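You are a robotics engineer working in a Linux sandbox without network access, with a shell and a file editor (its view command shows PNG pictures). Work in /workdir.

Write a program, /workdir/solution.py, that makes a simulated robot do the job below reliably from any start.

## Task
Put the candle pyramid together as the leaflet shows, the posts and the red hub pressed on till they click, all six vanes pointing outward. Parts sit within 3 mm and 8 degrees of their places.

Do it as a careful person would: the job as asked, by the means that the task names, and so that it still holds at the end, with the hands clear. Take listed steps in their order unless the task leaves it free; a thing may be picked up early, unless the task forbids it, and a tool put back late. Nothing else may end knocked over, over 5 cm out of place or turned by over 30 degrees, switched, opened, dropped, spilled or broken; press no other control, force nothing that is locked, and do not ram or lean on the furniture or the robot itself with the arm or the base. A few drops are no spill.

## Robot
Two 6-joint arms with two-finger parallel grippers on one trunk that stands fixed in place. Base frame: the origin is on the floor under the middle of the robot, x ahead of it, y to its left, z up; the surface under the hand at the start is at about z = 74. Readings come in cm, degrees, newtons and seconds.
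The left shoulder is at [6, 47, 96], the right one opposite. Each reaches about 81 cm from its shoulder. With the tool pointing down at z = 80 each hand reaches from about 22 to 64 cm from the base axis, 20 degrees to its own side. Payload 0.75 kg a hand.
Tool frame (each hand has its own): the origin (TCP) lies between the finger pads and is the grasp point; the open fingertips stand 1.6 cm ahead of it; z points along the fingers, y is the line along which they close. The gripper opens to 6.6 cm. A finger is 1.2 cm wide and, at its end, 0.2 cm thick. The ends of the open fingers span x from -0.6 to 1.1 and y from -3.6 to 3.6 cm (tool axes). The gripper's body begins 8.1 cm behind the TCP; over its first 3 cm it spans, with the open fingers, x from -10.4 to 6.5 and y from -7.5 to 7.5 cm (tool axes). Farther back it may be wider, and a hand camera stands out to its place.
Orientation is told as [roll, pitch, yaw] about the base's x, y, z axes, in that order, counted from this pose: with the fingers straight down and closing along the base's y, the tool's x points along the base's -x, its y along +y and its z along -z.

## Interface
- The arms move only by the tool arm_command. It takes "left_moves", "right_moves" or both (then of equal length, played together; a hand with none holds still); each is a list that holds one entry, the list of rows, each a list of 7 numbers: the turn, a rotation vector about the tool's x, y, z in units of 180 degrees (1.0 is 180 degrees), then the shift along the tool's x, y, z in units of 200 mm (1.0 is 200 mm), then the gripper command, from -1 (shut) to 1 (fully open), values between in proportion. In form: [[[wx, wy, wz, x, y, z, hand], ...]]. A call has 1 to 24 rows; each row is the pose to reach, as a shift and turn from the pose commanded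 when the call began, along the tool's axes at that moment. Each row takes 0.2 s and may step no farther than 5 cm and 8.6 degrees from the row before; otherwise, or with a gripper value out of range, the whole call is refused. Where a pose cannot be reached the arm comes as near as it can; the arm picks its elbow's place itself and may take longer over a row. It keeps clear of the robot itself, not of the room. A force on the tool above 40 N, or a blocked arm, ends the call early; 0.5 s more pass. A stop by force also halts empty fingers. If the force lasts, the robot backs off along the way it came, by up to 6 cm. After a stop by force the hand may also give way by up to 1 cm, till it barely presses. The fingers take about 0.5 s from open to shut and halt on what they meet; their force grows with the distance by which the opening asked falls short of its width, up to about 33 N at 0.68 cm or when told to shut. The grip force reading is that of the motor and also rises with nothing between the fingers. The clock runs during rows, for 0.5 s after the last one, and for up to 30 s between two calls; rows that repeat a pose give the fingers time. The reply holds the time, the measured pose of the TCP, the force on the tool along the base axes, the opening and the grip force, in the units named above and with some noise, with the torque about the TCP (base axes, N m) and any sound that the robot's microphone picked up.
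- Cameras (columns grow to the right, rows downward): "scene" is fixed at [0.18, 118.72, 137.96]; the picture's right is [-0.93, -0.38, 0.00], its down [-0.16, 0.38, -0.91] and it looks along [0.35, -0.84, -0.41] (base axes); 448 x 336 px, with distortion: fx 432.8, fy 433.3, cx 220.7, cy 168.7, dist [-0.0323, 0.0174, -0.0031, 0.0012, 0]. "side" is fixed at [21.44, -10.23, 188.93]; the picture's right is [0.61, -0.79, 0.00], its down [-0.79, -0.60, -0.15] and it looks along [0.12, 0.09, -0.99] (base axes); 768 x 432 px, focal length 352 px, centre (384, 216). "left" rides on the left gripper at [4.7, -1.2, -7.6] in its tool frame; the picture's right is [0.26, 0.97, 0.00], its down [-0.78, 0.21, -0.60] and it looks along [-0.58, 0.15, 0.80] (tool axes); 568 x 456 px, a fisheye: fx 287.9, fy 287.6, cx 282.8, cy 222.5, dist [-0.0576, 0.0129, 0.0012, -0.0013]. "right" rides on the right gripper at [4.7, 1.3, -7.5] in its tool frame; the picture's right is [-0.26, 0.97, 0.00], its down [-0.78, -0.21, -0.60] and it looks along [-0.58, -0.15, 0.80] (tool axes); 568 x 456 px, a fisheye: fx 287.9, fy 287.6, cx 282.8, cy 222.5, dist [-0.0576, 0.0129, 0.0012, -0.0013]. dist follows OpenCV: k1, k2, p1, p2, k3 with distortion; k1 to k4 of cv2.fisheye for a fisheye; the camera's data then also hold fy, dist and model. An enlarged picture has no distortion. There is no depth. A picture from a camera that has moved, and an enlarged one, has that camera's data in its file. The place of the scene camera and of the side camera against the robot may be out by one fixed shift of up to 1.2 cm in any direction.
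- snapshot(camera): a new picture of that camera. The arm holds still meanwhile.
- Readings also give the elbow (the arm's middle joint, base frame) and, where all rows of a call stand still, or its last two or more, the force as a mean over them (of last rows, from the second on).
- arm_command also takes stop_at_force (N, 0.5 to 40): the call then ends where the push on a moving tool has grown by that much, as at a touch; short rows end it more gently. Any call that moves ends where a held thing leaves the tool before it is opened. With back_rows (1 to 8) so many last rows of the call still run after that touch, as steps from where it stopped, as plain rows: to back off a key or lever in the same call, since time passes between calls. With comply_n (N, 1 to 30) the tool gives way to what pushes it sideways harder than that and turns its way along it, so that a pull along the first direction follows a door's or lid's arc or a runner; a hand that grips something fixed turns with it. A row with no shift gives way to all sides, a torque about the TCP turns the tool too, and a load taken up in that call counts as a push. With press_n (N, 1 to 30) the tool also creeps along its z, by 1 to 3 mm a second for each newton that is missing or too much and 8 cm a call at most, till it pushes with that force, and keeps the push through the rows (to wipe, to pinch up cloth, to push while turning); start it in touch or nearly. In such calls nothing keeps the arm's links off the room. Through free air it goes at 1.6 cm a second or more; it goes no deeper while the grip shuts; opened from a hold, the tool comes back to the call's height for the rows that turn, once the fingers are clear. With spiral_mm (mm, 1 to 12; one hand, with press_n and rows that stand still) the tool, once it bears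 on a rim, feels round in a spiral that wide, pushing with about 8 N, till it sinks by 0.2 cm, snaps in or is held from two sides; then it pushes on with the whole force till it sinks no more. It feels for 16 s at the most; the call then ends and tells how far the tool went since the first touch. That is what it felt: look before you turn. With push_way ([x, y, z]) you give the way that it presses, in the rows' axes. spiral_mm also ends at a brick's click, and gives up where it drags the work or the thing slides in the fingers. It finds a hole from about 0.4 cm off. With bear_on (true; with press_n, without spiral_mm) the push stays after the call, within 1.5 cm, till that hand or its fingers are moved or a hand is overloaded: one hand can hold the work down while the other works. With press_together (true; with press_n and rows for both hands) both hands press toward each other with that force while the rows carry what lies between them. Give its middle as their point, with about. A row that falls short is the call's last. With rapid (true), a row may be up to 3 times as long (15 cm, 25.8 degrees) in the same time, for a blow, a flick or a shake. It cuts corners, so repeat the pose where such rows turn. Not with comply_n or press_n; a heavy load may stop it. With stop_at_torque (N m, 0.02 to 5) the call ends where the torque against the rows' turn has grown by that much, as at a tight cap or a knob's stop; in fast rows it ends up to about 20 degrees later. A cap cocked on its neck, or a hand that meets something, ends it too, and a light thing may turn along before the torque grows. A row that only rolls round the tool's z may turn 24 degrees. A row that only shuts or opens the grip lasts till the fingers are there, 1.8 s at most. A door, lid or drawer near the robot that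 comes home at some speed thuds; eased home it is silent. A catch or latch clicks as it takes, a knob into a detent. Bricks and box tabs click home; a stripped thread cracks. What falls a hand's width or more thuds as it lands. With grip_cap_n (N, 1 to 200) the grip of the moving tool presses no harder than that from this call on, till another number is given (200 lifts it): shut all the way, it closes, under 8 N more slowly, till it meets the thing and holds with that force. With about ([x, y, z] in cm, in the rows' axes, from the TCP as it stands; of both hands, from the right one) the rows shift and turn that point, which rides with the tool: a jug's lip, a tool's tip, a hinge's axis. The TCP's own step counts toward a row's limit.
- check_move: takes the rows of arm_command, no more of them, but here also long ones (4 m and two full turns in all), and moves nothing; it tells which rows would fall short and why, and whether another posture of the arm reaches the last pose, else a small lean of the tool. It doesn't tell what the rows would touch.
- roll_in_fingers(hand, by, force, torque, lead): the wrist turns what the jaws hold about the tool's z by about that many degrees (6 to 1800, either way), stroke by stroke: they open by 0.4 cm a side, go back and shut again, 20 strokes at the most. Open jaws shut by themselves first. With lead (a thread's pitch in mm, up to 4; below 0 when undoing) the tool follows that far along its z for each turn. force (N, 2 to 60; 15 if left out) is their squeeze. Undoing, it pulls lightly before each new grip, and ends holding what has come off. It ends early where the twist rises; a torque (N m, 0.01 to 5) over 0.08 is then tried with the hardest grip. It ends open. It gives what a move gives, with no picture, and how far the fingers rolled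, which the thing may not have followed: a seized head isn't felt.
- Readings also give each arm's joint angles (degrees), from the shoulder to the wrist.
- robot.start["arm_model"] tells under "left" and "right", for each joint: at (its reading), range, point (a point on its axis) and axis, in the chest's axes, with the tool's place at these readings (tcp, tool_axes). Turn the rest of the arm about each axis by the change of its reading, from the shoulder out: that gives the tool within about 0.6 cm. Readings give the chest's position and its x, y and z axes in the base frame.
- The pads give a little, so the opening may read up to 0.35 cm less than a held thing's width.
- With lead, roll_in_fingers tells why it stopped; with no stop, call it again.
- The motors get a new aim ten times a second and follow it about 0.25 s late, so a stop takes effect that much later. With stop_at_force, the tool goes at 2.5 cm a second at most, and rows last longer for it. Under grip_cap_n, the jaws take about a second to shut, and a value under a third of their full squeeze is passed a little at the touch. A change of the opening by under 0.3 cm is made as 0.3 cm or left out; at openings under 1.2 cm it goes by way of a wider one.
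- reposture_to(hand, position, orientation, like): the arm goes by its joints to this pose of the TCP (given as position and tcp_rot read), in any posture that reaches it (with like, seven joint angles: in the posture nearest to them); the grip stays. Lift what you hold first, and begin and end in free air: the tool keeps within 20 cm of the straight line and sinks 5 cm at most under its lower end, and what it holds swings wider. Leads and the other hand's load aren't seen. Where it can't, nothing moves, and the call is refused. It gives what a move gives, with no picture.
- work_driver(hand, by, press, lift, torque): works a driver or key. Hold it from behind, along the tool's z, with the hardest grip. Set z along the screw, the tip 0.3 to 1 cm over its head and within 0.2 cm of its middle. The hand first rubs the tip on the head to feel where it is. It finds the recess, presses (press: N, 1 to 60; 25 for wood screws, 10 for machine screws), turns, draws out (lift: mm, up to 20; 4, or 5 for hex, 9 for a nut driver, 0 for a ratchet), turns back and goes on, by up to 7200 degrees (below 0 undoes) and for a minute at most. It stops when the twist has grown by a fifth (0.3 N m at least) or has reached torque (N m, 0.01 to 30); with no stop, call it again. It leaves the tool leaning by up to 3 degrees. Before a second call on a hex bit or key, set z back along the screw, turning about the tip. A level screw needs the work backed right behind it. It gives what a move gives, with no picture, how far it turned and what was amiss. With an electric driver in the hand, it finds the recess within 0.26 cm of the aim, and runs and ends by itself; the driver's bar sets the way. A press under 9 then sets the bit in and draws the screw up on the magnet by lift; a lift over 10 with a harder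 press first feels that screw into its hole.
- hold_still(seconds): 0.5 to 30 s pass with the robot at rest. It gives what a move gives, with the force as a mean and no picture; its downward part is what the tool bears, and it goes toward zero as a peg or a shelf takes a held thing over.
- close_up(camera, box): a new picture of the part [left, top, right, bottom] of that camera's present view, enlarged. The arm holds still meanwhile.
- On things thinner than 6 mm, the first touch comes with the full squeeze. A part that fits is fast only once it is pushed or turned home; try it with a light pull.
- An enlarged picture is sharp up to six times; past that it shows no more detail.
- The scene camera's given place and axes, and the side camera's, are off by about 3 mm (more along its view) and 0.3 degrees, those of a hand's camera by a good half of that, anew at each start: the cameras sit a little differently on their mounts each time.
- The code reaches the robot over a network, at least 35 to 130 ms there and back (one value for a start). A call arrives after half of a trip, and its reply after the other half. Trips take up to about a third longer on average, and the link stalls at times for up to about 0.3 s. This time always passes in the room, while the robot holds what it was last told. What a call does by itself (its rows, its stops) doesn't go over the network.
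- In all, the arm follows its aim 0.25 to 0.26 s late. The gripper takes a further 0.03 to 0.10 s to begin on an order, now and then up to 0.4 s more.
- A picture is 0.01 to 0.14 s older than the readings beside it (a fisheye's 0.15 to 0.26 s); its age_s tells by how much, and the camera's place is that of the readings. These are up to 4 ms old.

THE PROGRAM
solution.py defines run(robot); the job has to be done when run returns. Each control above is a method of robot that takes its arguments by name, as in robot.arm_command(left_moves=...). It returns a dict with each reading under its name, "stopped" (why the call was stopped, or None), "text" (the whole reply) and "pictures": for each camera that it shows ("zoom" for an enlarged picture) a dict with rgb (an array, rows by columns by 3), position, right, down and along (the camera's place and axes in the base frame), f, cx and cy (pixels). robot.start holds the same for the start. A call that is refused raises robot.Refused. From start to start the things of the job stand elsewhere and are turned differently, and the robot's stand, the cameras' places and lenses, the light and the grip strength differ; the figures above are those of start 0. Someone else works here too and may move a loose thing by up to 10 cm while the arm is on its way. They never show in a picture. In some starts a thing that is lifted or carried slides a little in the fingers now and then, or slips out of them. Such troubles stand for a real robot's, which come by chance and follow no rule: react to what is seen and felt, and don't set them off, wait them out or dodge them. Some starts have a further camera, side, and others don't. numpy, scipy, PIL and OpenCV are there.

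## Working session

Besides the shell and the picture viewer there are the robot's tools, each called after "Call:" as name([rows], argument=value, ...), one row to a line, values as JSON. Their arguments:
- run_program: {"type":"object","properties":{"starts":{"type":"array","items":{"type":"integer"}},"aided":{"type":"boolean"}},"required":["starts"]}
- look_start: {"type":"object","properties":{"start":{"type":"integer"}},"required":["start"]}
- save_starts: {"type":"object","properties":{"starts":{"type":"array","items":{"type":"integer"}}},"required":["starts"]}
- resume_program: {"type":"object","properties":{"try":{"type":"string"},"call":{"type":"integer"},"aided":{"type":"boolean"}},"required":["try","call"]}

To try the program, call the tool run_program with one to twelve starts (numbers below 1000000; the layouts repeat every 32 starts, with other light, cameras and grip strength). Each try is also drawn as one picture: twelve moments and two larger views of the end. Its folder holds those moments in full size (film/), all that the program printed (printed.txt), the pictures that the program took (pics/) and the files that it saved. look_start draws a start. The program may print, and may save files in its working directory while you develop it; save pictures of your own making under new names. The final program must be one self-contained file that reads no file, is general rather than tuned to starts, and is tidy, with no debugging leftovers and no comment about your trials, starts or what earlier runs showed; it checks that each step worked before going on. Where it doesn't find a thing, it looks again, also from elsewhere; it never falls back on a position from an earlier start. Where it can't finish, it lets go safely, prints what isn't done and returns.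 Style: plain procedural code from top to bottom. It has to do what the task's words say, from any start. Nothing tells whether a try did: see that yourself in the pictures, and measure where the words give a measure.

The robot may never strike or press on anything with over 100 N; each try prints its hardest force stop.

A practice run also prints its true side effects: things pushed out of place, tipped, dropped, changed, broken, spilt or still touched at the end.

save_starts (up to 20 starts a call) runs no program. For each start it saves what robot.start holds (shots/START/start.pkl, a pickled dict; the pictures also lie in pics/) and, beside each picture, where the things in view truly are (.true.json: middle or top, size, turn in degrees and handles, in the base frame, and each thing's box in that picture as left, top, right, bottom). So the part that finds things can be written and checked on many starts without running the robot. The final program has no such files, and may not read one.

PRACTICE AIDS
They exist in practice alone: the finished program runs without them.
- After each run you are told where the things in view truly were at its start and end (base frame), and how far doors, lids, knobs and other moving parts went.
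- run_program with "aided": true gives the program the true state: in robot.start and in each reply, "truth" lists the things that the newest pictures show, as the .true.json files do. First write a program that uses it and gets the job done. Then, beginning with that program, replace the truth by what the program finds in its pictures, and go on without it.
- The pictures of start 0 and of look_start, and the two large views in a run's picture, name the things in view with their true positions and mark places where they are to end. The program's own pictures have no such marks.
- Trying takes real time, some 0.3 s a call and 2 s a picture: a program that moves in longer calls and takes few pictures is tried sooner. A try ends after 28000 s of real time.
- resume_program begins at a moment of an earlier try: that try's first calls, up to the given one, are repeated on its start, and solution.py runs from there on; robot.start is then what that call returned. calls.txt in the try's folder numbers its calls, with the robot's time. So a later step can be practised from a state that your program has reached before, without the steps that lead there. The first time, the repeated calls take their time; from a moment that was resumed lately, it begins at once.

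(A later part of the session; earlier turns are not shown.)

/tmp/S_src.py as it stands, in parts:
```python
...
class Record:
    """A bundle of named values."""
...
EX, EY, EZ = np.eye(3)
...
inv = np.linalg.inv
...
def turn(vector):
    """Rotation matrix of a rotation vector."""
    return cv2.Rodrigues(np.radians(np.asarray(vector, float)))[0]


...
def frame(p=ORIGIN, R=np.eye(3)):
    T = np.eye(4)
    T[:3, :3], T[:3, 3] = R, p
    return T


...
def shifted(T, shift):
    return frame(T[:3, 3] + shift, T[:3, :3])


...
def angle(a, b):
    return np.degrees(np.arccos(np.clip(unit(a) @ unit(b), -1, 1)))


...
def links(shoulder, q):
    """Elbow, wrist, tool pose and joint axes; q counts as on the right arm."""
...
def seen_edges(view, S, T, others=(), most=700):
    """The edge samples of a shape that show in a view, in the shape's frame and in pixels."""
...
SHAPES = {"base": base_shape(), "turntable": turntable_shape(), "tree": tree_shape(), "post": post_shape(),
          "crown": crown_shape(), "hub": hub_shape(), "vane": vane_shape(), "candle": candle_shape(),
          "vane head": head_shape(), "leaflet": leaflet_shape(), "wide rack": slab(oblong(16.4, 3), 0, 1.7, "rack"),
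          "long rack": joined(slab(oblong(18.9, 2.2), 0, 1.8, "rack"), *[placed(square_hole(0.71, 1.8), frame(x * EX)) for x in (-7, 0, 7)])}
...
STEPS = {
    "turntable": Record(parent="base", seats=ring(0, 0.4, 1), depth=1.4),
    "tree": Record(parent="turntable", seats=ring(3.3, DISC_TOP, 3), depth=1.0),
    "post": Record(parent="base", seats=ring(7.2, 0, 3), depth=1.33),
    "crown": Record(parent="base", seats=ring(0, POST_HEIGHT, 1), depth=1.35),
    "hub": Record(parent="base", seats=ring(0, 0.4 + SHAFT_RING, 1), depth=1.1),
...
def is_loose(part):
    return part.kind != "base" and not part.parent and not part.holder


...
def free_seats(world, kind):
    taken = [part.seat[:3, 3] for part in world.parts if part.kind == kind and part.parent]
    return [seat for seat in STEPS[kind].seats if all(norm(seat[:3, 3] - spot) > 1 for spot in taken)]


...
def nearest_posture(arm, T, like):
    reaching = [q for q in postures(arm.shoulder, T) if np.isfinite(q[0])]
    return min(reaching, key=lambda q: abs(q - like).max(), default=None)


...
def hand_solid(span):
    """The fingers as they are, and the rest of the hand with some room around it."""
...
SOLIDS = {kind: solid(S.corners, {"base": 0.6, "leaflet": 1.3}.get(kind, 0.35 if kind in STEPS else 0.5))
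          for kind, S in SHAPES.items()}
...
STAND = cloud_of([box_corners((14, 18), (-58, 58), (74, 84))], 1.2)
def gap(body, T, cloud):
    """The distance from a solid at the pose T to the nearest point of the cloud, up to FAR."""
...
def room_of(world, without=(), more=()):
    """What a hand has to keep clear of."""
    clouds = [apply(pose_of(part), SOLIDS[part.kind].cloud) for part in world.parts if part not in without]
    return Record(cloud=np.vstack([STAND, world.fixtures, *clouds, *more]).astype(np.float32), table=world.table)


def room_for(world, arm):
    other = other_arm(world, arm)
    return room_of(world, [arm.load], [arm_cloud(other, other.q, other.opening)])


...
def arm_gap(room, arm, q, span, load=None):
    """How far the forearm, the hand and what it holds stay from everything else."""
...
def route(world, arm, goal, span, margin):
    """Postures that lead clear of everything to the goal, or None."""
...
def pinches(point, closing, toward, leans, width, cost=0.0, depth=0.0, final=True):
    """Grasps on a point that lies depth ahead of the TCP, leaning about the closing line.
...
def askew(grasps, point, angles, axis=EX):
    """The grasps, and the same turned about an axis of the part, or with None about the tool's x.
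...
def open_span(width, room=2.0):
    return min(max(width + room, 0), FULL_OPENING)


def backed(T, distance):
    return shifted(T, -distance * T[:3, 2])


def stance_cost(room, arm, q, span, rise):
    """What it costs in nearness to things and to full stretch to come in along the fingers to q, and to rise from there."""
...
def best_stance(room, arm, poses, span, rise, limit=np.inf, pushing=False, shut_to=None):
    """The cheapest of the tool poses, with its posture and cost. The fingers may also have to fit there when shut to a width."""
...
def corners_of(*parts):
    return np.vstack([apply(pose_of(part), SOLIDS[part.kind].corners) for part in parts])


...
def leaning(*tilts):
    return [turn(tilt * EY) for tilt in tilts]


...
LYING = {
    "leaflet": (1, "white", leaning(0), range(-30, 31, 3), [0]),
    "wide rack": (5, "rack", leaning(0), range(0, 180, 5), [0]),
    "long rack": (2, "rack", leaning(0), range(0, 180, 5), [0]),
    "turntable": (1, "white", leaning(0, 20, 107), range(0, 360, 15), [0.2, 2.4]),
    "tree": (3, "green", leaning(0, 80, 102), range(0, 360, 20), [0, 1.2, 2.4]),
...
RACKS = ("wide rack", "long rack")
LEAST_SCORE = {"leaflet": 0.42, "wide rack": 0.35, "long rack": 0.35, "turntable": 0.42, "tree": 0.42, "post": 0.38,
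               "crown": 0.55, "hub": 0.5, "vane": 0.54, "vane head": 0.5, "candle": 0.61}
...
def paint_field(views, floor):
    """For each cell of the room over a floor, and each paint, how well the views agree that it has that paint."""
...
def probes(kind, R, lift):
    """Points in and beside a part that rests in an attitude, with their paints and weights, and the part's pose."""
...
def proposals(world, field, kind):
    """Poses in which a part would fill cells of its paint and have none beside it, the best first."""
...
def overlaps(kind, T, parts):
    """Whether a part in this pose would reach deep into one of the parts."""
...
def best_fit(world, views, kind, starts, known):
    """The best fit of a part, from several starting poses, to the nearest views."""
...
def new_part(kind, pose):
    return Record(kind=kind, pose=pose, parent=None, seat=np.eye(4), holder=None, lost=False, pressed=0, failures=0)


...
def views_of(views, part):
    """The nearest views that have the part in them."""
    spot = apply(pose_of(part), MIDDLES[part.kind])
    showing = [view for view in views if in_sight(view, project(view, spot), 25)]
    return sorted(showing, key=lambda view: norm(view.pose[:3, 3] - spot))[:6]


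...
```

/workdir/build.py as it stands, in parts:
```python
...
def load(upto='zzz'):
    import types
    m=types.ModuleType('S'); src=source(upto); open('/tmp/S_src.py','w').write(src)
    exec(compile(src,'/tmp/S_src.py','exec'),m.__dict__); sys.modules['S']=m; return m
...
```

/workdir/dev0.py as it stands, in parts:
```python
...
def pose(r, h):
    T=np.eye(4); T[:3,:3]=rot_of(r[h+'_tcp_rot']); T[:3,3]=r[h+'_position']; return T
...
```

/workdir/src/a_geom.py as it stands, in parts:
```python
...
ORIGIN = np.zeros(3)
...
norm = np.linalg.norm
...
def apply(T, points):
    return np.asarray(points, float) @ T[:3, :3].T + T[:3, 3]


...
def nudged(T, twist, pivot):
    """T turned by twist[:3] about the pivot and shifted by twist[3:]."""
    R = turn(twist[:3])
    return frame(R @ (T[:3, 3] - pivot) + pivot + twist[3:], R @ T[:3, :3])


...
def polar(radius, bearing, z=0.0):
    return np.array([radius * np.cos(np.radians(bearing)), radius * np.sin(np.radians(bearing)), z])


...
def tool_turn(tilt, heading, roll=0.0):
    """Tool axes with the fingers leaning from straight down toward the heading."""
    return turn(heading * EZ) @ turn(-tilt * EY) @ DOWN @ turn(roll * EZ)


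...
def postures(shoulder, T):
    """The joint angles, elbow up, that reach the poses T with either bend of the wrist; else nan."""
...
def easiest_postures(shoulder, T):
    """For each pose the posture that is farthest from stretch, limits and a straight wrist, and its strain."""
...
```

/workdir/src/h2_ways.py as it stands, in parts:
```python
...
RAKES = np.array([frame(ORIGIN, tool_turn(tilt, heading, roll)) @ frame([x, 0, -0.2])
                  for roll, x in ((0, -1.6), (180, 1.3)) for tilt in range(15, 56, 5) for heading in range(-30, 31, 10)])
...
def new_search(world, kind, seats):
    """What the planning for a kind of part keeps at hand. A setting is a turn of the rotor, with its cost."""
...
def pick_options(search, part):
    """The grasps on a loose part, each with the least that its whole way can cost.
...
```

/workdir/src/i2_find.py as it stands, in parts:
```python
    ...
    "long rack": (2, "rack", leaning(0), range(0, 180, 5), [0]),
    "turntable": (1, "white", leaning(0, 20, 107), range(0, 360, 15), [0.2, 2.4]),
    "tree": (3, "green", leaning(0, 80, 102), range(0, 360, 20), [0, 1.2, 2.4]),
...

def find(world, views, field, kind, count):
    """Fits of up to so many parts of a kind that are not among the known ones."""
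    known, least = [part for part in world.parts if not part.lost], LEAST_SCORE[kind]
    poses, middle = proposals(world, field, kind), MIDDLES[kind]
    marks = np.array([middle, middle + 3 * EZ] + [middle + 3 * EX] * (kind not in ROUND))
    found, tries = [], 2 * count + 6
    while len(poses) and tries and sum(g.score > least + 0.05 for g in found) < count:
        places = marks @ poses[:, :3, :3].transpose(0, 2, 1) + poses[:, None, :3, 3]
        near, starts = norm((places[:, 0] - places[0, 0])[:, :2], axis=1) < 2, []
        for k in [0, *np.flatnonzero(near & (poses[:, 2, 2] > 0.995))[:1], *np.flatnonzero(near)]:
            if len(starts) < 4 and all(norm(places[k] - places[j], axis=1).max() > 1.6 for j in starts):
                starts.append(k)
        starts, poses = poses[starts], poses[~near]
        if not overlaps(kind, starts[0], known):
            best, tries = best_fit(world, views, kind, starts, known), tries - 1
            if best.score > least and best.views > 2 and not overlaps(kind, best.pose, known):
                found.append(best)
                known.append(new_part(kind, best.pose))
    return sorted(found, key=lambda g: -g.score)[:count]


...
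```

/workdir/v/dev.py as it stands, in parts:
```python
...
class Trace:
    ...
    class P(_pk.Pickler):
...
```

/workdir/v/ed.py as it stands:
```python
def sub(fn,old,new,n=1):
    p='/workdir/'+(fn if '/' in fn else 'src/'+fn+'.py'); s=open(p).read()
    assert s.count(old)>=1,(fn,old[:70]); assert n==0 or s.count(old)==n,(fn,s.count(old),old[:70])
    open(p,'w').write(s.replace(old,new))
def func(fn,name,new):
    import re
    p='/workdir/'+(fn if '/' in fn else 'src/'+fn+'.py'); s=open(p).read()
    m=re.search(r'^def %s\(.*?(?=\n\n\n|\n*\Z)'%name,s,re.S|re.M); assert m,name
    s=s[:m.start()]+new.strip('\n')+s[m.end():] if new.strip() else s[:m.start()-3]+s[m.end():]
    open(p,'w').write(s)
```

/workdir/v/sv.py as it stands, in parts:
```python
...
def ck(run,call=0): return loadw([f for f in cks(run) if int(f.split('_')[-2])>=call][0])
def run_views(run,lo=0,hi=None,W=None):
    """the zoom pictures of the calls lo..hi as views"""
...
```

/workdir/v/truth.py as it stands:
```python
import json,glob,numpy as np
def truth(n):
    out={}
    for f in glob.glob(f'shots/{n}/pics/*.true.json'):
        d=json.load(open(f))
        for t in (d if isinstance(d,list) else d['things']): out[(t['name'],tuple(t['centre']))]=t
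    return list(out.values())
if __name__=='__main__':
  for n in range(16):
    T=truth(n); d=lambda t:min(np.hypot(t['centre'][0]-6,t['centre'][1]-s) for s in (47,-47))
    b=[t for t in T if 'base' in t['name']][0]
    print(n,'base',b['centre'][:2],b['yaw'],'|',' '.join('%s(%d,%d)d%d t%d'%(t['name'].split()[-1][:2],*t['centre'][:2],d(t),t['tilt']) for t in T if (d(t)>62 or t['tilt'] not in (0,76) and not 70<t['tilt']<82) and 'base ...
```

```bash
cd /workdir && cat > /tmp/t.py <<'EOF'
from sv import *
import time
W=ck('056_start95',264); arm=W.arms['left']; print(arm.q,arm.pose[:3,3],arm.pose[:3,2],arm.load and arm.load.kind, W.arms['right'].pose[:3,3])
goal=np.array([-45.16,46.47,82.85,72.17,-30.,-54.73]); room=room_for(W,arm)
print('gaps',arm_gap(room,arm,arm.q,arm.opening,arm.load),arm_gap(room,arm,goal,arm.opening,arm.load))
e,w,T,_=links(arm.shoulder,arm.q); print(e,w)
for name,cloud in (('stand',STAND),):
    print(name,arm_gap(Record(cloud=cloud,table=0),arm,arm.q,arm.opening,arm.load))
for up,back in ((1,0),(2,0),(4,0),(9,0),(16,3),(24,6),(0,5),(3,10),(10,12),(4,-3),(8,-5)):
    q=nearest_posture(arm,shifted(T,up*EZ-back*T[:3,2]),arm.q); print(up,back,q,None if q is None else [round(arm_gap(r,arm,q,arm.opening,arm.load),2) for r in (room,Record(cloud=STAND,table=0))])
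for m in (2,1.3,.7):
    t=time.time(); print(m,route(W,arm,goal,arm.opening,m),time.time()-t)
print(route(W,arm,arm.rest,arm.opening,1.3), arm.rest)
W=ck('056_start156',804); p=[p for p in W.parts if p.kind=='vane' and is_loose(p)][0]; print(p.pose, W.mat)
for r in W.parts:
    if r.kind in RACKS or r.kind=='leaflet': print(r.kind,corners_of(r).min(0),corners_of(r).max(0))
print(corners_of(p).min(0),corners_of(p).max(0))
EOF
./py /tmp/t.py; ls runs/056_start118/film runs/056_start156/film | head -40
```

```text
[-38.2   50.42  83.15 -22.44 108.55 163.21] [26.64 21.55 81.53] [-0.88  0.23 -0.42] tree [ 27.96 -49.33 107.13]
gaps 0.27707553 1.2324787
[ 27.15  30.35 110.52] [44.23 16.92 89.84]
stand 2.5
1 0 [-38.2   49.08  83.52 -22.57 109.45 162.82] [np.float32(0.05), 2.5]
2 0 [-38.2   47.76  83.83 -22.71 110.38 162.4 ] [np.float32(0.03), 2.5]
4 0 [-38.2   45.21  84.24 -23.04 112.35 161.51] [np.float32(0.27), 2.5]
9 0 [-38.2   39.39  84.13 -24.15 117.8  158.89] [np.float32(0.5), 2.5]
16 3 None None
24 6 None None
0 5 [-36.24  54.54  69.14 -22.23 118.29 160.66] [np.float32(-0.62), 2.5]
3 10 None None
10 12 None None
4 -3 [-39.55  43.27  91.6  -23.51 106.98 162.81] [np.float32(-1.94), 2.5]
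8 -5 [-40.53  36.87  96.66 -24.57 107.92 161.56] [np.float32(-1.82), np.float32(1.87)]
2 None 0.20736265182495117
1.3 None 0.308117151260376
0.7 None 0.3720974922180176
None [  6.1  -26.08 113.34   0.    92.74   6.1 ]
[[  0.61   0.25   0.75  76.03]
 [ -0.79   0.12   0.6  -27.73]
 [  0.06  -0.96   0.27  74.49]
 [  0.     0.     0.     1.  ]] [[ 35.1 -48.9]
 [ 95.7  45.9]]
leaflet [ 75.37 -18.79  74.01] [107.12  24.64 100.07]
wide rack [39.78 16.11 73.85] [56.22 19.3  75.56]
wide rack [44.4  23.68 73.92] [47.6  40.11 75.63]
wide rack [ 42.72 -44.23  73.78] [ 45.86 -27.8   75.48]
long rack [ 53.15 -19.85  73.89] [ 72.07 -17.48  75.69]
long rack [ 53.25 -34.37  73.92] [ 72.18 -31.98  75.73]
[ 74.85 -34.3   73.77] [ 83.1  -26.04  76.8 ]
runs/056_start118/film:
00_0s.png
01_25s.png
02_50s.png
03_79s.png
04_108s.png
05_174s.png
06_225s.png
07_281s.png
08_349s.png
09_431s.png
10_534s.png
11_635s.png

runs/056_start156/film:
00_0s.png
01_40s.png
02_93s.png
03_171s.png
04_265s.png
05_382s.png
06_584s.png
07_802s.png
08_996s.png
09_1171s.png
10_1442s.png
11_1642s.png
```

View /workdir/runs/056_start118/film.png

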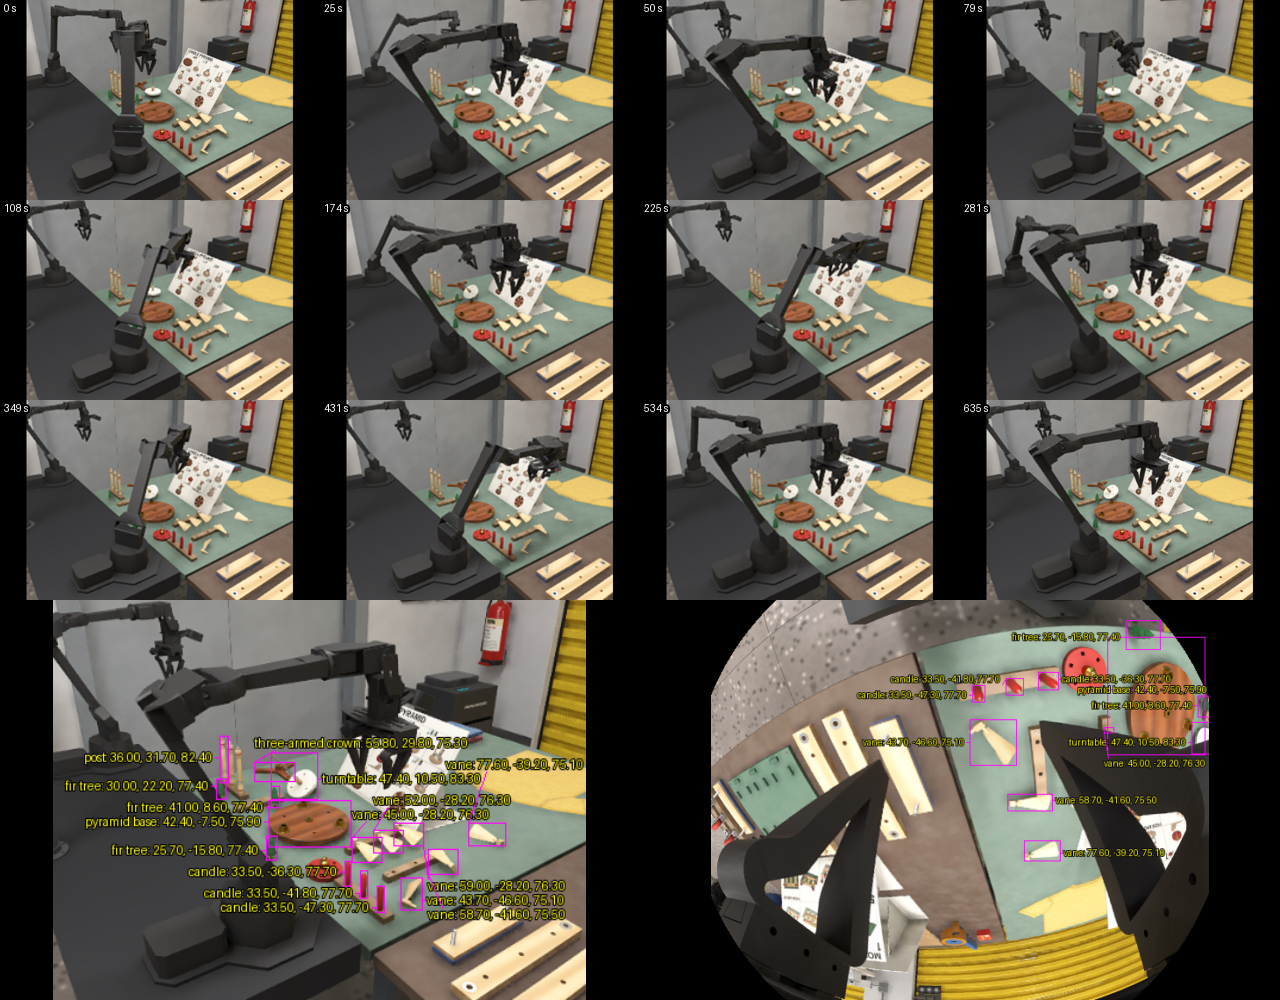

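```bash
cd /workdir && cat > /tmp/t.py <<'EOF'
from sv import *
import time
W=ck('056_start118',163); W,V=run_views('056_start118',86,163,W); print(len(V),[p.kind for p in W.parts if p.kind=='turntable'])
field=paint_field(V,W.table); P=proposals(W,field,'turntable'); print(len(P))
for T in P[:6]: print(T[:3,3],T[:3,2],overlaps('turntable',T,W.parts))
known=[p for p in W.parts if not p.lost]
ims=[]
best=[]
for tilt in (0,20,35,50):
  for yaw in range(0,360,45):
    T=probes('turntable',turn(tilt*EY),0.2)[1]; T=frame([49,11,W.table],turn(yaw*EZ))@T
    g=best_fit(W,V,'turntable',[T],known); best.append(g)
best.sort(key=lambda g:-g.score)
for g in best[:5]: print('%.2f'%g.score,g.views,g.pose[:3,3],g.pose[:3,2],angle(g.pose[:3,2],EZ),overlaps('turntable',g.pose,known))
g=best[0]
for v in views_of(V,new_part('turntable',g.pose))[:6]:
    im=v.rgb[:,:,::-1].copy()
    for p in seen_edges(v,SHAPES['turntable'],g.pose,most=1500).pixels.round().astype(int): im[p[1]:p[1]+2,p[0]:p[0]+1]=(255,60,255)
    ims.append(cv2.resize(im,(480,480)))
cv2.imwrite('v/a.png',np.vstack([np.hstack(ims[:3]),np.hstack(ims[3:6])]))
EOF
./py /tmp/t.py
```

```text
36 []
1204
[52.2  10.8  75.59] [0. 0. 1.] False
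[52.63 10.8  75.56] [-0.34  0.    0.94] False
[51.6  10.8  75.59] [0. 0. 1.] False
[52.59 11.07 75.56] [-0.33 -0.09  0.94] False
[52.2  11.23 75.56] [-0.   -0.34  0.94] False
[52.47 11.79 75.56] [-0.09 -0.33  0.94] False
0.26 8 [52.29 10.77 77.56] [-0.76  0.    0.65] 49.65725973786849 False
0.11 8 [50.49 10.9  76.05] [-0.39 -0.01  0.92] 22.814856802010617 False
0.09 8 [51.2  10.94 76.47] [-0.6 -0.   0.8] 36.89070820209152 False
0.09 8 [49.96 11.8  75.69] [-0.27 -0.26  0.93] 22.01159656587581 False
0.08 8 [47.54 12.69 77.6 ] [ 0.55 -0.54  0.63] 50.84245374376272 False
```

View /workdir/v/a.png

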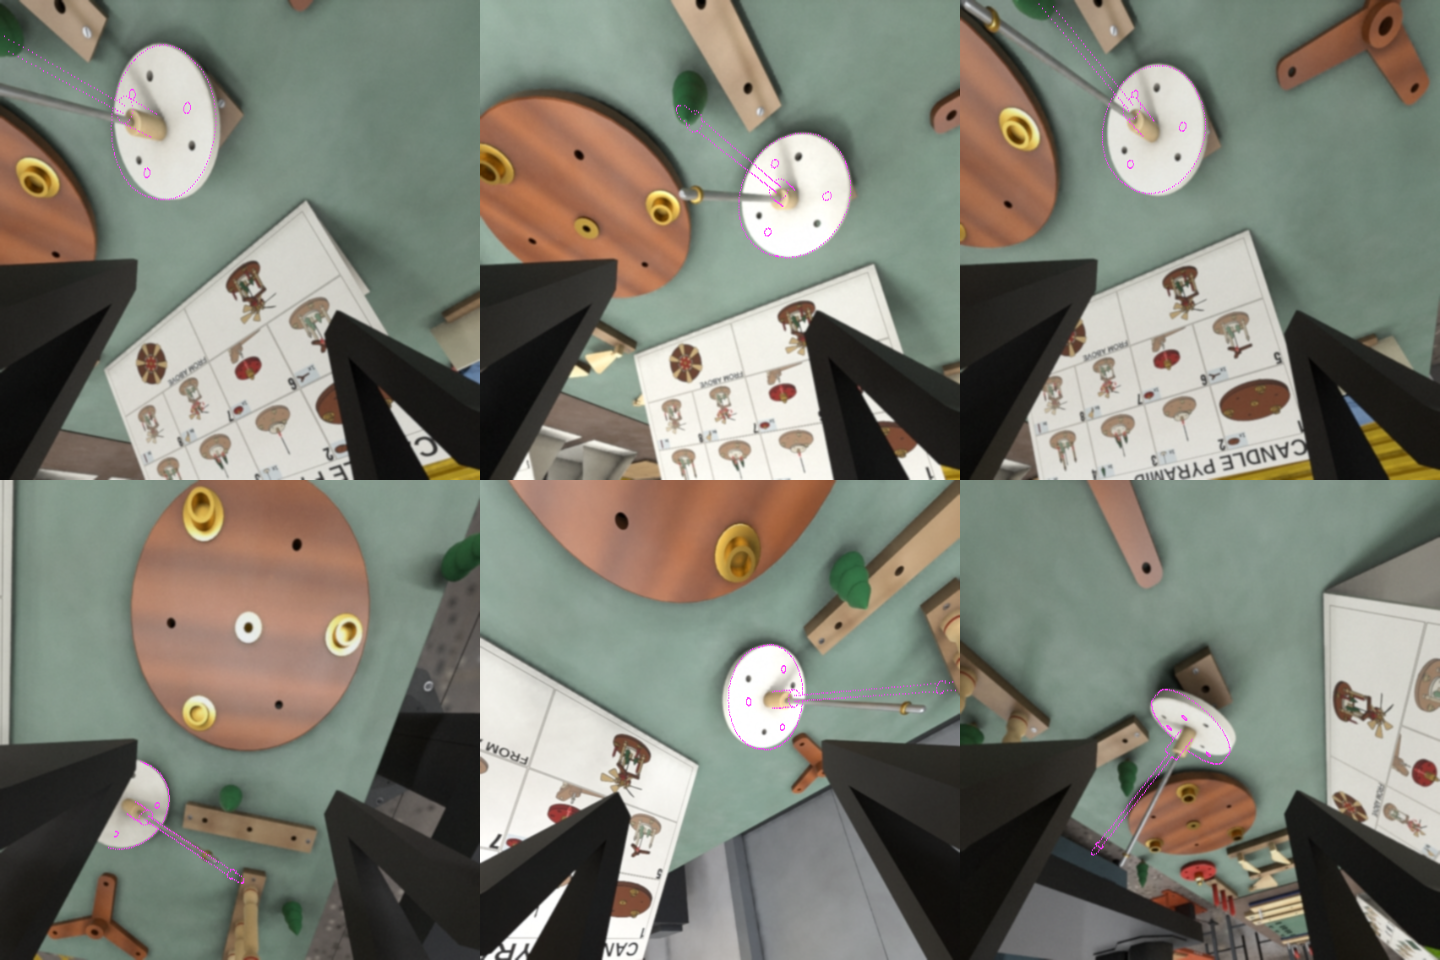

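```bash
cd /workdir && cat > /tmp/e.py <<'EOF'
from ed import *
sub('i2_find','leaning(0, 20, 107), range(0, 360, 15), [0.2, 2.4]','leaning(0, 20, 36, 54, 107), range(0, 360, 15), [0.2, 2.4]')
sub('i2_find','''def find(world, views, field, kind, count):''','''def climb(world, views, kind, best, known):
    """A poor fit, bettered by fresh starts round it: a part that leans on something lies in no usual way."""
    for twists in world.chance.normal(0, (12, 12, 12, 0.5, 0.5, 0.5), (5, 6, 6)):
        starts = [nudged(best.pose, twist, apply(best.pose, best.pivot)) for twist in twists]
        best = max(best, best_fit(world, views, kind, starts, known), key=lambda g: g.score)
    return best


def find(world, views, field, kind, count):''')
sub('i2_find','''    found, tries = [], 2 * count + 6
''','''    found, poor, tries = [], [], 2 * count + 6
''')
sub('i2_find','''            if best.score > least and best.views > 2 and not overlaps(kind, best.pose, known):
                found.append(best)
                known.append(new_part(kind, best.pose))
''','''            if best.views > 2 and not overlaps(kind, best.pose, known):
                (found if best.score > least else poor).append(best)
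                known += [new_part(kind, best.pose)] * int(best.score > least)
    for best in sorted(poor, key=lambda g: -g.score)[:2] if kind in STEPS and len(views) > 10 else []:
        best = climb(world, views, kind, best, known) if len(found) < count else best
        if best.score > least + 0.05 and best.views > 2 and not overlaps(kind, best.pose, known):
            found.append(best)
            known.append(new_part(kind, best.pose))
''')
EOF
./py /tmp/e.py; cat > /tmp/t.py <<'EOF'
from sv import *
import time, S_src
W=ck('056_start118',163)
for hi in (95,120,163):
  W,V=run_views('056_start118',86,hi,W); field=paint_field(V,W.table)
  for lean in ((0,20,36,54,107),(0,20,107)):
    LYING['turntable']=(1,'white',leaning(*lean),range(0,360,15),[0.2,2.4])
    t=time.time(); f=find(W,V,field,'turntable',1); print(len(V),lean,[('%.2f'%g.score,g.pose[:3,3],round(angle(g.pose[:3,2],EZ))) for g in f],'%.0fs'%(time.time()-t))
# false finds: ask for one more of each kind
W.parts.append(new_part('turntable',f[0].pose)) if f else None
_c=S_src.climb
def cl(w,v,k,b,kn):
    r=_c(w,v,k,b,kn); print('    climb',k,'%.2f -> %.2f of %.2f'%(b.score,r.score,LEAST_SCORE[k]),r.pose[:3,3].round()); return r
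S_src.climb=cl
for k in STEPS:
    t=time.time(); f=find(W,V,field,k,1); print(k,[('%.2f'%g.score,g.pose[:3,3]) for g in f],'%.0fs'%(time.time()-t))
EOF
(./py /tmp/t.py > /tmp/o1.txt 2>&1 &) ; cat > /tmp/t2.py <<'EOF'
from sv import *
import time
W=ck('056_start156',804); p=[p for p in W.parts if p.kind=='vane' and is_loose(p)][0]; part=p; world=W
body, room = SOLIDS[part.kind], room_of(world, [part])
spot, cloud = apply(part.pose, EZ), apply(part.pose, body.cloud)
spot[2] = cloud[norm((cloud - spot)[:, :2], axis=1) < 0.6, 2].max(); print(spot)
near, least_gap = cKDTree(room.cloud), min(gap(body, part.pose, room.cloud) - 0.2, 0.1); arm=W.arms['right']
for heading in range(-60,91,15):
    poses=frame(spot, turn(heading * EZ)) @ RAKES; q,s=easiest_postures(arm.shoulder,poses); st=best_stance(room,arm,poses,0,3)
    print(heading,[round(float(min(gap(body, shifted(part.pose, share * polar(-l,heading)), room.cloud) for share in (.5,1))),2) for l in (3,5,7)],np.isfinite(s).sum(),'%.1f %.1f'%(s.min(),st.cost),q[np.argmin(s)].round())
s=new_search(W,'vane',free_seats(W,'vane')); o=sorted(pick_options(s,p),key=lambda o:o.bound)
for x in o[:8]: print('%.1f %.1f'%(x.bound,x.effort),x.arm.side,x.grasp.width,x.grasp.plain.width,x.higher,best_stance(x.room,x.arm,frame(x.higher*EZ)@x.tools,open_span(x.width),3).cost,easiest_postures(x.arm.shoulder,x.tools)[0].round())
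EOF
./py /tmp/t2.py; grep -n "def easiest_postures" -B2 -A22 src/a_geom.py; grep -h "at \[ 76\|drag" runs/04[2-8]_start92/log.txt | head
```

```text
[ 76.78 -27.13  75.44]
-60 [2.5, 2.5, 1.21] 0 inf inf [nan nan nan nan nan nan]
-45 [2.5, 2.5, 1.21] 0 inf inf [nan nan nan nan nan nan]
-30 [2.5, 2.5, 2.15] 0 inf inf [nan nan nan nan nan nan]
-15 [2.5, 2.03, 1.27] 0 inf inf [nan nan nan nan nan nan]
0 [2.21, 1.35, 0.33] 0 inf inf [nan nan nan nan nan nan]
15 [1.69, 0.95, -0.04] 0 inf inf [nan nan nan nan nan nan]
30 [1.24, 0.65, -0.04] 0 inf inf [nan nan nan nan nan nan]
45 [1.22, -0.04, -0.37] 0 inf inf [nan nan nan nan nan nan]
60 [1.4, 0.21, -0.04] 0 inf inf [nan nan nan nan nan nan]
75 [1.72, 1.0, 1.04] 0 inf inf [nan nan nan nan nan nan]
90 [2.14, 1.77, 1.86] 0 inf inf [nan nan nan nan nan nan]
13.1 1.4 right 1.0885714285714285 0.66 0 inf [[ 15.  66.  53.   8.  13. -33.]]
13.2 1.4 right 1.0885714285714285 0.66 0 inf [[ 12.  66.  62. -45. -15.  19.]]
13.8 1.9 right 1.5171428571428571 0.66 0 inf [[ 16.  67.  64.   7. -19. -41.]]
14.0 2.3 right 1.0885714285714285 0.66 0.3 inf [[ 15.  66.  53.   8.  13. -33.]]
14.1 2.3 right 1.0885714285714285 0.66 0.3 inf [[ 12.  66.  62. -45. -15.  19.]]
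14.3 2.2 right 1.0885714285714285 0.66 0 inf [[ 15.  66.  53.   8.  12. 146.]]
14.4 1.9 right 1.5171428571428571 0.66 0 inf [[ 19.  66.  57. -80.  13.  49.]]
14.5 2.7 right 1.0885714285714285 0.66 0 inf [[ 15.  66.  53.   8.  13. -33.]]
143-
144-
145:def easiest_postures(shoulder, T):
146-    """For each pose the posture that is farthest from stretch, limits and a straight wrist, and its strain."""
147-    q = postures(shoulder, T)
148-    rooms, bend = np.minimum(q - JOINT_LOW, JOINT_HIGH - q), abs(q[..., 4])
149-    room = rooms.min(-1)
150-    strain = (np.maximum(60 - q[..., 2], 0) / 22) ** 2 + (np.maximum(30 - bend, 0) / 13) ** 2
151-    strain += (np.maximum(20 - room, 0) / 10) ** 2 + np.maximum(6 - room, 0) + (q[..., 3] / 120) ** 2 + (q[..., 5] / 220) ** 2
152-    strain = np.where((q[..., 2] > 21) & (bend > 11) & (rooms > JOINT_MARGIN).all(-1), strain, np.inf)
153-    return np.where(strain[..., :1] <= strain[..., 1:], q[..., 0, :], q[..., 1, :]), strain.min(-1)
```

```bash
cd /workdir && grep -n "^JOINT_\|^HAND_LENGTH\|FOREARM =\|^UPPER" src/a_geom.py; grep -n "def tool_turn" -A4 src/a_geom.py; grep -n "def postures" -A22 src/a_geom.py; cat > /tmp/t2.py <<'EOF'
from sv import *
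W=ck('056_start156',804); p=[p for p in W.parts if p.kind=='vane' and is_loose(p)][0]; arm=W.arms['right']; print(arm.offsets)
spot=np.array([76.78,-27.13,75.44])
for roll,x in ((0,-1.6),(180,1.3)):
  for tilt in range(15,66,5):
    T=frame(spot,turn(15*EZ))@frame(ORIGIN,tool_turn(tilt,0,roll))@frame([x,0,-0.2]); print(roll,tilt,T[:3,3],postures(arm.shoulder,T)[0].round(1))
s=new_search(W,'vane',free_seats(W,'vane')); o=sorted(pick_options(s,p),key=lambda o:o.bound)
for x in [x for x in o if np.isfinite(x.bound) and x.higher==0 and x.width==x.grasp.width][:14]:
    T=x.tools[0]; q=easiest_postures(arm.shoulder,T)[0]; out=[]
    for pose in (T,backed(T,2.5),backed(T,5),shifted(T,3*EZ)):
        n=nearest_posture(arm,pose,q); out.append(None if n is None else (int(n[1]),int(n[2]),int(n[4]),round(float(arm_gap(x.room,arm,n,open_span(x.width))),2)))
    print('%.1f'%x.bound,round(x.grasp.width,2),x.grasp.plain.width,round(angle(T[:3,2],-EZ)),out)
EOF
./py /tmp/t2.py; cat /tmp/o1.txt
```

```text
102:UPPER_ARM, ELBOW_OFFSET, FOREARM, HAND_LENGTH = 30.0, 5.955, 30.0, 20.0
103:JOINT_LOW = np.array([-175.0, -104.0, 2.0, -175.0, -105.0, -175.0])
104:JOINT_HIGH = np.array([175.0, 70.0, 178.0, 175.0, 126.0, 175.0])
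105:JOINT_MARGIN = np.array([6, 0.7, 6, 6, 6, 6])
108:def tool_turn(tilt, heading, roll=0.0):
109-    """Tool axes with the fingers leaning from straight down toward the heading."""
110-    return turn(heading * EZ) @ turn(-tilt * EY) @ DOWN @ turn(roll * EZ)
111-
112-
127:def postures(shoulder, T):
128-    """The joint angles, elbow up, that reach the poses T with either bend of the wrist; else nan."""
129-    w = T[..., :3, 3] - HAND_LENGTH * T[..., :3, 2] - shoulder
130-    upper, reach = np.hypot(UPPER_ARM, ELBOW_OFFSET), norm(w, axis=-1)
131-    reach = np.where((reach > 12) & (reach < upper + FOREARM - 0.01), reach, np.nan)
132-    swing, rise = np.arctan2(w[..., 1], w[..., 0]), np.arcsin(w[..., 2] / reach)
133-    lift = np.pi / 2 - rise - np.arctan2(ELBOW_OFFSET, UPPER_ARM)
134-    lift -= np.arccos((upper ** 2 + reach ** 2 - FOREARM ** 2) / (2 * upper * reach))
135-    dip = np.arccos((FOREARM ** 2 + reach ** 2 - upper ** 2) / (2 * FOREARM * reach)) - rise
136-    along = np.stack([np.cos(dip) * np.cos(swing), np.cos(dip) * np.sin(swing), -np.sin(dip)], -1)
137-    across = np.stack([-np.sin(swing), np.cos(swing), 0 * swing], -1)
138-    M = np.stack([along, across, np.cross(along, across)], -2) @ T[..., :3, :3] @ WRIST_TO_TOOL.T
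139-    q = np.degrees(np.stack([swing, lift, dip + np.pi / 2 - lift, np.arctan2(M[..., 1, 0], -M[..., 2, 0]),
140-                             np.arccos(np.clip(M[..., 0, 0], -1, 1)), np.arctan2(M[..., 0, 1], M[..., 0, 2])], -1))
141-    both = np.stack([q, wrap(q * [1, 1, 1, 1, -1, 1] + [0, 0, 0, 180, 0, 180])], -2)
142-    return np.where(np.all((both > JOINT_LOW) & (both < JOINT_HIGH), -1, keepdims=True), both, np.nan)
143-
144-
145-def easiest_postures(shoulder, T):
146-    """For each pose the posture that is farthest from stretch, limits and a straight wrist, and its strain."""
147-    q = postures(shoulder, T)
148-    rooms, bend = np.minimum(q - JOINT_LOW, JOINT_HIGH - q), abs(q[..., 4])
149-    room = rooms.min(-1)
[ 0.45  0.14 -0.15  0.25 -2.18  4.12]
0 15 [ 78.22 -26.74  76.05] [nan nan nan nan nan nan]
0 20 [ 78.17 -26.76  76.18] [nan nan nan nan nan nan]
0 25 [ 78.1  -26.78  76.3 ] [nan nan nan nan nan nan]
0 30 [ 78.02 -26.8   76.41] [nan nan nan nan nan nan]
0 35 [ 77.94 -26.82  76.52] [nan nan nan nan nan nan]
0 40 [ 77.84 -26.85  76.62] [nan nan nan nan nan nan]
0 45 [ 77.74 -26.87  76.71] [nan nan nan nan nan nan]
0 50 [ 77.63 -26.9   76.79] [nan nan nan nan nan nan]
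0 55 [ 77.51 -26.93  76.87] [nan nan nan nan nan nan]
0 60 [ 77.39 -26.97  76.93] [ 15.9  69.7  47.8 -17.5   2.6  17.9]
0 65 [ 77.26 -27.    76.97] [  15.9   69.5   51.6 -172.3    6.2  172.7]
180 15 [ 77.94 -26.82  75.97] [nan nan nan nan nan nan]
180 20 [ 77.89 -26.83  76.07] [nan nan nan nan nan nan]
180 25 [ 77.84 -26.85  76.17] [nan nan nan nan nan nan]
180 30 [ 77.77 -26.86  76.26] [nan nan nan nan nan nan]
180 35 [ 77.7  -26.88  76.35] [nan nan nan nan nan nan]
180 40 [ 77.62 -26.91  76.43] [nan nan nan nan nan nan]
180 45 [ 77.53 -26.93  76.5 ] [nan nan nan nan nan nan]
180 50 [ 77.44 -26.95  76.56] [nan nan nan nan nan nan]
180 55 [ 77.34 -26.98  76.62] [nan nan nan nan nan nan]
180 60 [ 77.24 -27.01  76.67] [  15.9   69.7   48.4  -22.6    2.  -156.9]
180 65 [ 77.14 -27.03  76.7 ] [  15.9   69.6   52.  -172.8    6.7   -6.7]
13.1 1.09 0.66 49 [(65, 52, 12, -0.9), (59, 62, 9, 0.16), (53, 70, 6, 1.08), (62, 54, 14, 1.07)]
13.2 1.09 0.66 63 [(66, 61, -14, -2.4), (60, 71, -17, -1.72), (55, 79, -21, -1.12), (61, 64, -13, -0.67)]
13.8 1.52 0.66 68 [(66, 64, -19, -3.19), (61, 74, -23, -2.24), (57, 82, -27, -1.58), (62, 67, -17, -1.13)]
14.3 1.09 0.66 49 [(65, 53, 12, -1.24), (59, 63, 8, -0.13), (53, 71, 6, 0.76), (61, 54, 14, 0.12)]
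14.4 1.52 0.66 56 [(66, 56, 13, -1.11), (60, 66, 13, -0.26), (55, 74, 14, 0.6), (62, 58, 13, 0.73)]
14.7 1.09 0.66 63 [(66, 61, -14, -4.98), (60, 71, -18, -3.84), (56, 79, 21, -2.7), (62, 64, -13, -1.98)]
15.1 1.52 0.66 68 [(67, 64, -19, -5.59), (61, 74, -23, -4.64), (57, 82, -27, -3.7), (62, 67, -17, -2.59)]
15.3 1.52 0.66 56 [(66, 57, -13, -2.29), (60, 66, -13, -1.43), (55, 74, -14, -0.65), (62, 59, -13, -0.46)]
15.4 0.66 0.66 61 [(68, 54, -23, -1.85), (62, 64, -24, -1.13), (57, 72, -26, 0.07), (64, 57, -23, -0.36)]
16.3 0.66 0.66 61 [(68, 54, 23, -4.27), (62, 64, 24, -3.04), (57, 72, 26, -1.81), (64, 57, 23, -1.27)]
```

```bash
cd /workdir && cat /tmp/o1.txt; grep -n '"vane":' -A4 src/d_parts.py | head -12; grep -n "PITCH\|BLADE" src/d_parts.py | head; cat > /tmp/t2.py <<'EOF'
from sv import *
W=ck('056_start156',804); p=[p for p in W.parts if p.kind=='vane' and is_loose(p)][0]; arm=W.arms['right']
room=room_of(W,[p]); room.table=min(room.table,corners_of(p)[:,2].min())-0.05; print(W.table,room.table)
res=[]
for z,w,depth in ((-0.55,0.66,1.3),(-0.35,0.66,1.4),(0.15,1.13,1.4),(0.25,1.13,1.6)):
    pt=z*EZ
    G=pinches(pt,EX,EZ,range(-75,76,5),w,1.0,depth,False); G=askew(G,pt,(-15,-8,8,15),EZ); G=askew(G,pt,(-26,-13,13,26),None)
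    T=p.pose@np.array([g.pose for g in G]); q,s=easiest_postures(arm.shoulder,T)
    for k in np.flatnonzero(np.isfinite(s)):
        for hi in (0,0.3):
            Tk=shifted(T[k],hi*EZ); qk=nearest_posture(arm,Tk,q[k]); span=G[k].width+1.1
            if qk is None: continue
            gt=arm_gap(Record(cloud=STAND,table=room.table),arm,qk,span); gr=arm_gap(Record(cloud=room.cloud,table=0),arm,qk,span)
            if min(gt,gr)>-0.3:
                gs=min(gap(hand_solid(round(span,1)),backed(Tk,b),apply(p.pose,SOLIDS['vane'].cloud)) for b in (0,1.5,3))
                res.append((stance_cost(room,arm,qk,span,3)+s[k]+G[k].cost,z,hi,round(G[k].width,2),round(angle(Tk[:3,2],-EZ)),round(float(gt),2),round(float(gr),2),round(float(gs),2),qk.round(),G[k].plain.pose[:3,2].round(2),inv(G[k].plain.pose[:3,:3])@G[k].pose[:3,:3]))
print(len(res)); res.sort(key=lambda r:(r[0],-min(r[5],r[6])))
for r in res[:25]: print('%.1f'%r[0],*r[1:-1],np.round(Rotation.from_matrix(r[-1]).as_rotvec(degrees=True)))
EOF
./py /tmp/t2.py
```

```text
83:          "crown": crown_shape(), "hub": hub_shape(), "vane": vane_shape(), "candle": candle_shape(),
84-          "vane head": head_shape(), "leaflet": leaflet_shape(), "wide rack": slab(oblong(16.4, 3), 0, 1.7, "rack"),
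85-          "long rack": joined(slab(oblong(18.9, 2.2), 0, 1.8, "rack"), *[placed(square_hole(0.71, 1.8), frame(x * EX)) for x in (-7, 0, 7)])}
86-MIDDLES = {"base": ORIGIN, "turntable": 3 * EZ, "tree": 2.4 * EZ, "post": 6.7 * EZ, "crown": EZ, "hub": EZ,
87:           "vane": np.array([3.0, 0, 1.1]), "candle": 3.6 * EZ, "vane head": 0.6 * EZ, "leaflet": 2 * EX + 3 * EZ,
88-           "wide rack": EZ, "long rack": EZ}
89-
90-
91-def ring(radius, z, count, first=0.0):
--
102:    "vane": Record(parent="hub", seats=ring(3.2, HUB_TOP, 6), depth=1.2),
103-    "candle": Record(parent="base", seats=ring(8.8, 0.21, 3, 60), depth=1.29),
8:PITCH = spin(31.5 * EX)
67:    return joined(head_shape(), placed(joined(blade, stem), frame(1.18 * EZ) @ PITCH))
73.89971933241843 73.71884973669366
59
10.2 0.25 0.3 2.1 49 0.17 0.16 0.38 [ 18.  67.  49. -24.  17.  11.] [0.   0.87 0.5 ] [19.  1.  4.]
10.5 -0.35 0.3 1.03 44 0.06 0.18 0.33 [ 16.  68.  45.  -2.  24. -17.] [0.   0.91 0.42] [13.  0. -0.]
10.5 0.25 0.3 2.3 46 0.36 0.25 0.32 [ 15.  67.  46.   1.  21. -12.] [0.   0.87 0.5 ] [13.  2.  7.]
10.7 0.25 0.3 1.56 44 0.19 0.44 0.21 [ 16.  68.  44.  -3.  23. -22.] [0.   0.91 0.42] [14.  0. -6.]
10.9 0.25 0.3 1.73 47 0.09 0.47 0.35 [ 18.  68.  47. -26.  21.   4.] [0.   0.91 0.42] [20. -0. -3.]
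10.9 0.25 0.3 1.5 44 0.3 0.58 0.19 [ 16.  68.  43.  -2.  25. -17.] [0.   0.91 0.42] [13.  0. -0.]
11.2 0.25 0 2.3 46 0.06 0.04 0.36 [ 15.  68.  46.   1.  20. -12.] [0.   0.87 0.5 ] [13.  2.  7.]
11.4 0.15 0.3 2.3 46 0.2 0.14 0.26 [ 15.  68.  46.   1.  21. -12.] [0.   0.87 0.5 ] [13.  2.  7.]
11.7 0.25 0.3 1.73 46 0.47 0.05 0.17 [ 13.  68.  45.  23.  24. -37.] [0.   0.87 0.5 ] [6. 0. 4.]
12.0 -0.35 0.3 0.89 42 0.11 0.17 0.34 [ 14.  69.  42.  13.  28. -35.] [0.   0.91 0.42] [ 7.  0. -3.]
12.0 0.15 0.3 1.5 44 0.13 0.42 0.14 [ 16.  69.  42.  -2.  25. -17.] [0.   0.91 0.42] [13.  0. -0.]
12.4 0.25 0.3 2.1 45 0.17 0.73 0.32 [ 18.  69.  43. -19.  26.   3.] [0.   0.91 0.42] [19.  1.  3.]
13.0 -0.35 0.3 1.83 41 0.09 0.45 0.61 [ 16.  69.  42.  -1.  28. -12.] [0.   0.91 0.42] [12.  1.  6.]
inf 0.15 0.3 1.56 44 0.02 0.33 0.06 [ 16.  68.  44.  -3.  23. -22.] [0.   0.91 0.42] [14.  0. -6.]
inf 0.15 0.3 2.1 49 0.01 0.04 0.33 [ 17.  67.  49. -24.  17.  10.] [0.   0.87 0.5 ] [19.  1.  4.]
inf 0.25 0 1.5 44 0.0 0.36 0.1 [ 16.  69.  43.  -2.  25. -17.] [0.   0.91 0.42] [13.  0. -0.]
inf -0.55 0.3 0.89 42 -0.01 0.06 0.34 [ 13.  69.  43.  13.  28. -36.] [0.   0.91 0.42] [ 7.  0. -3.]
inf 0.25 0.3 1.87 49 -0.01 0.66 0.45 [ 20.  69.  45. -42.  25.  24.] [0.   0.91 0.42] [26.  0. -0.]
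inf -0.55 0.3 1.83 41 -0.04 0.43 0.61 [ 15.  69.  42.  -1.  28. -12.] [0.   0.91 0.42] [12.  1.  6.]
inf -0.35 0.3 1.09 44 -0.04 0.07 0.38 [ 16.  67.  47.  -3.  22. -22.] [0.   0.91 0.42] [14.  0. -6.]
inf 0.15 0.3 1.73 46 0.3 -0.04 0.07 [ 13.  69.  44.  23.  24. -37.] [0.   0.87 0.5 ] [6. 0. 4.]
inf 0.25 0.3 1.5 48 0.28 -0.04 0.25 [ 15.  66.  50.   4.  16. -22.] [0.   0.87 0.5 ] [13.  0.  0.]
inf 0.25 0.3 1.87 53 -0.01 -0.04 0.5 [ 20.  67.  51. -57.  18.  40.] [0.   0.87 0.5 ] [26.  0.  0.]
inf -0.55 0.3 1.03 44 -0.07 0.13 0.32 [ 15.  67.  46.  -2.  23. -17.] [0.   0.91 0.42] [13.  0. -0.]
inf -0.35 0.3 1.63 45 -0.07 0.3 0.49 [ 18.  68.  45. -20.  24.   4.] [0.   0.91 0.42] [19.  1.  3.]
```

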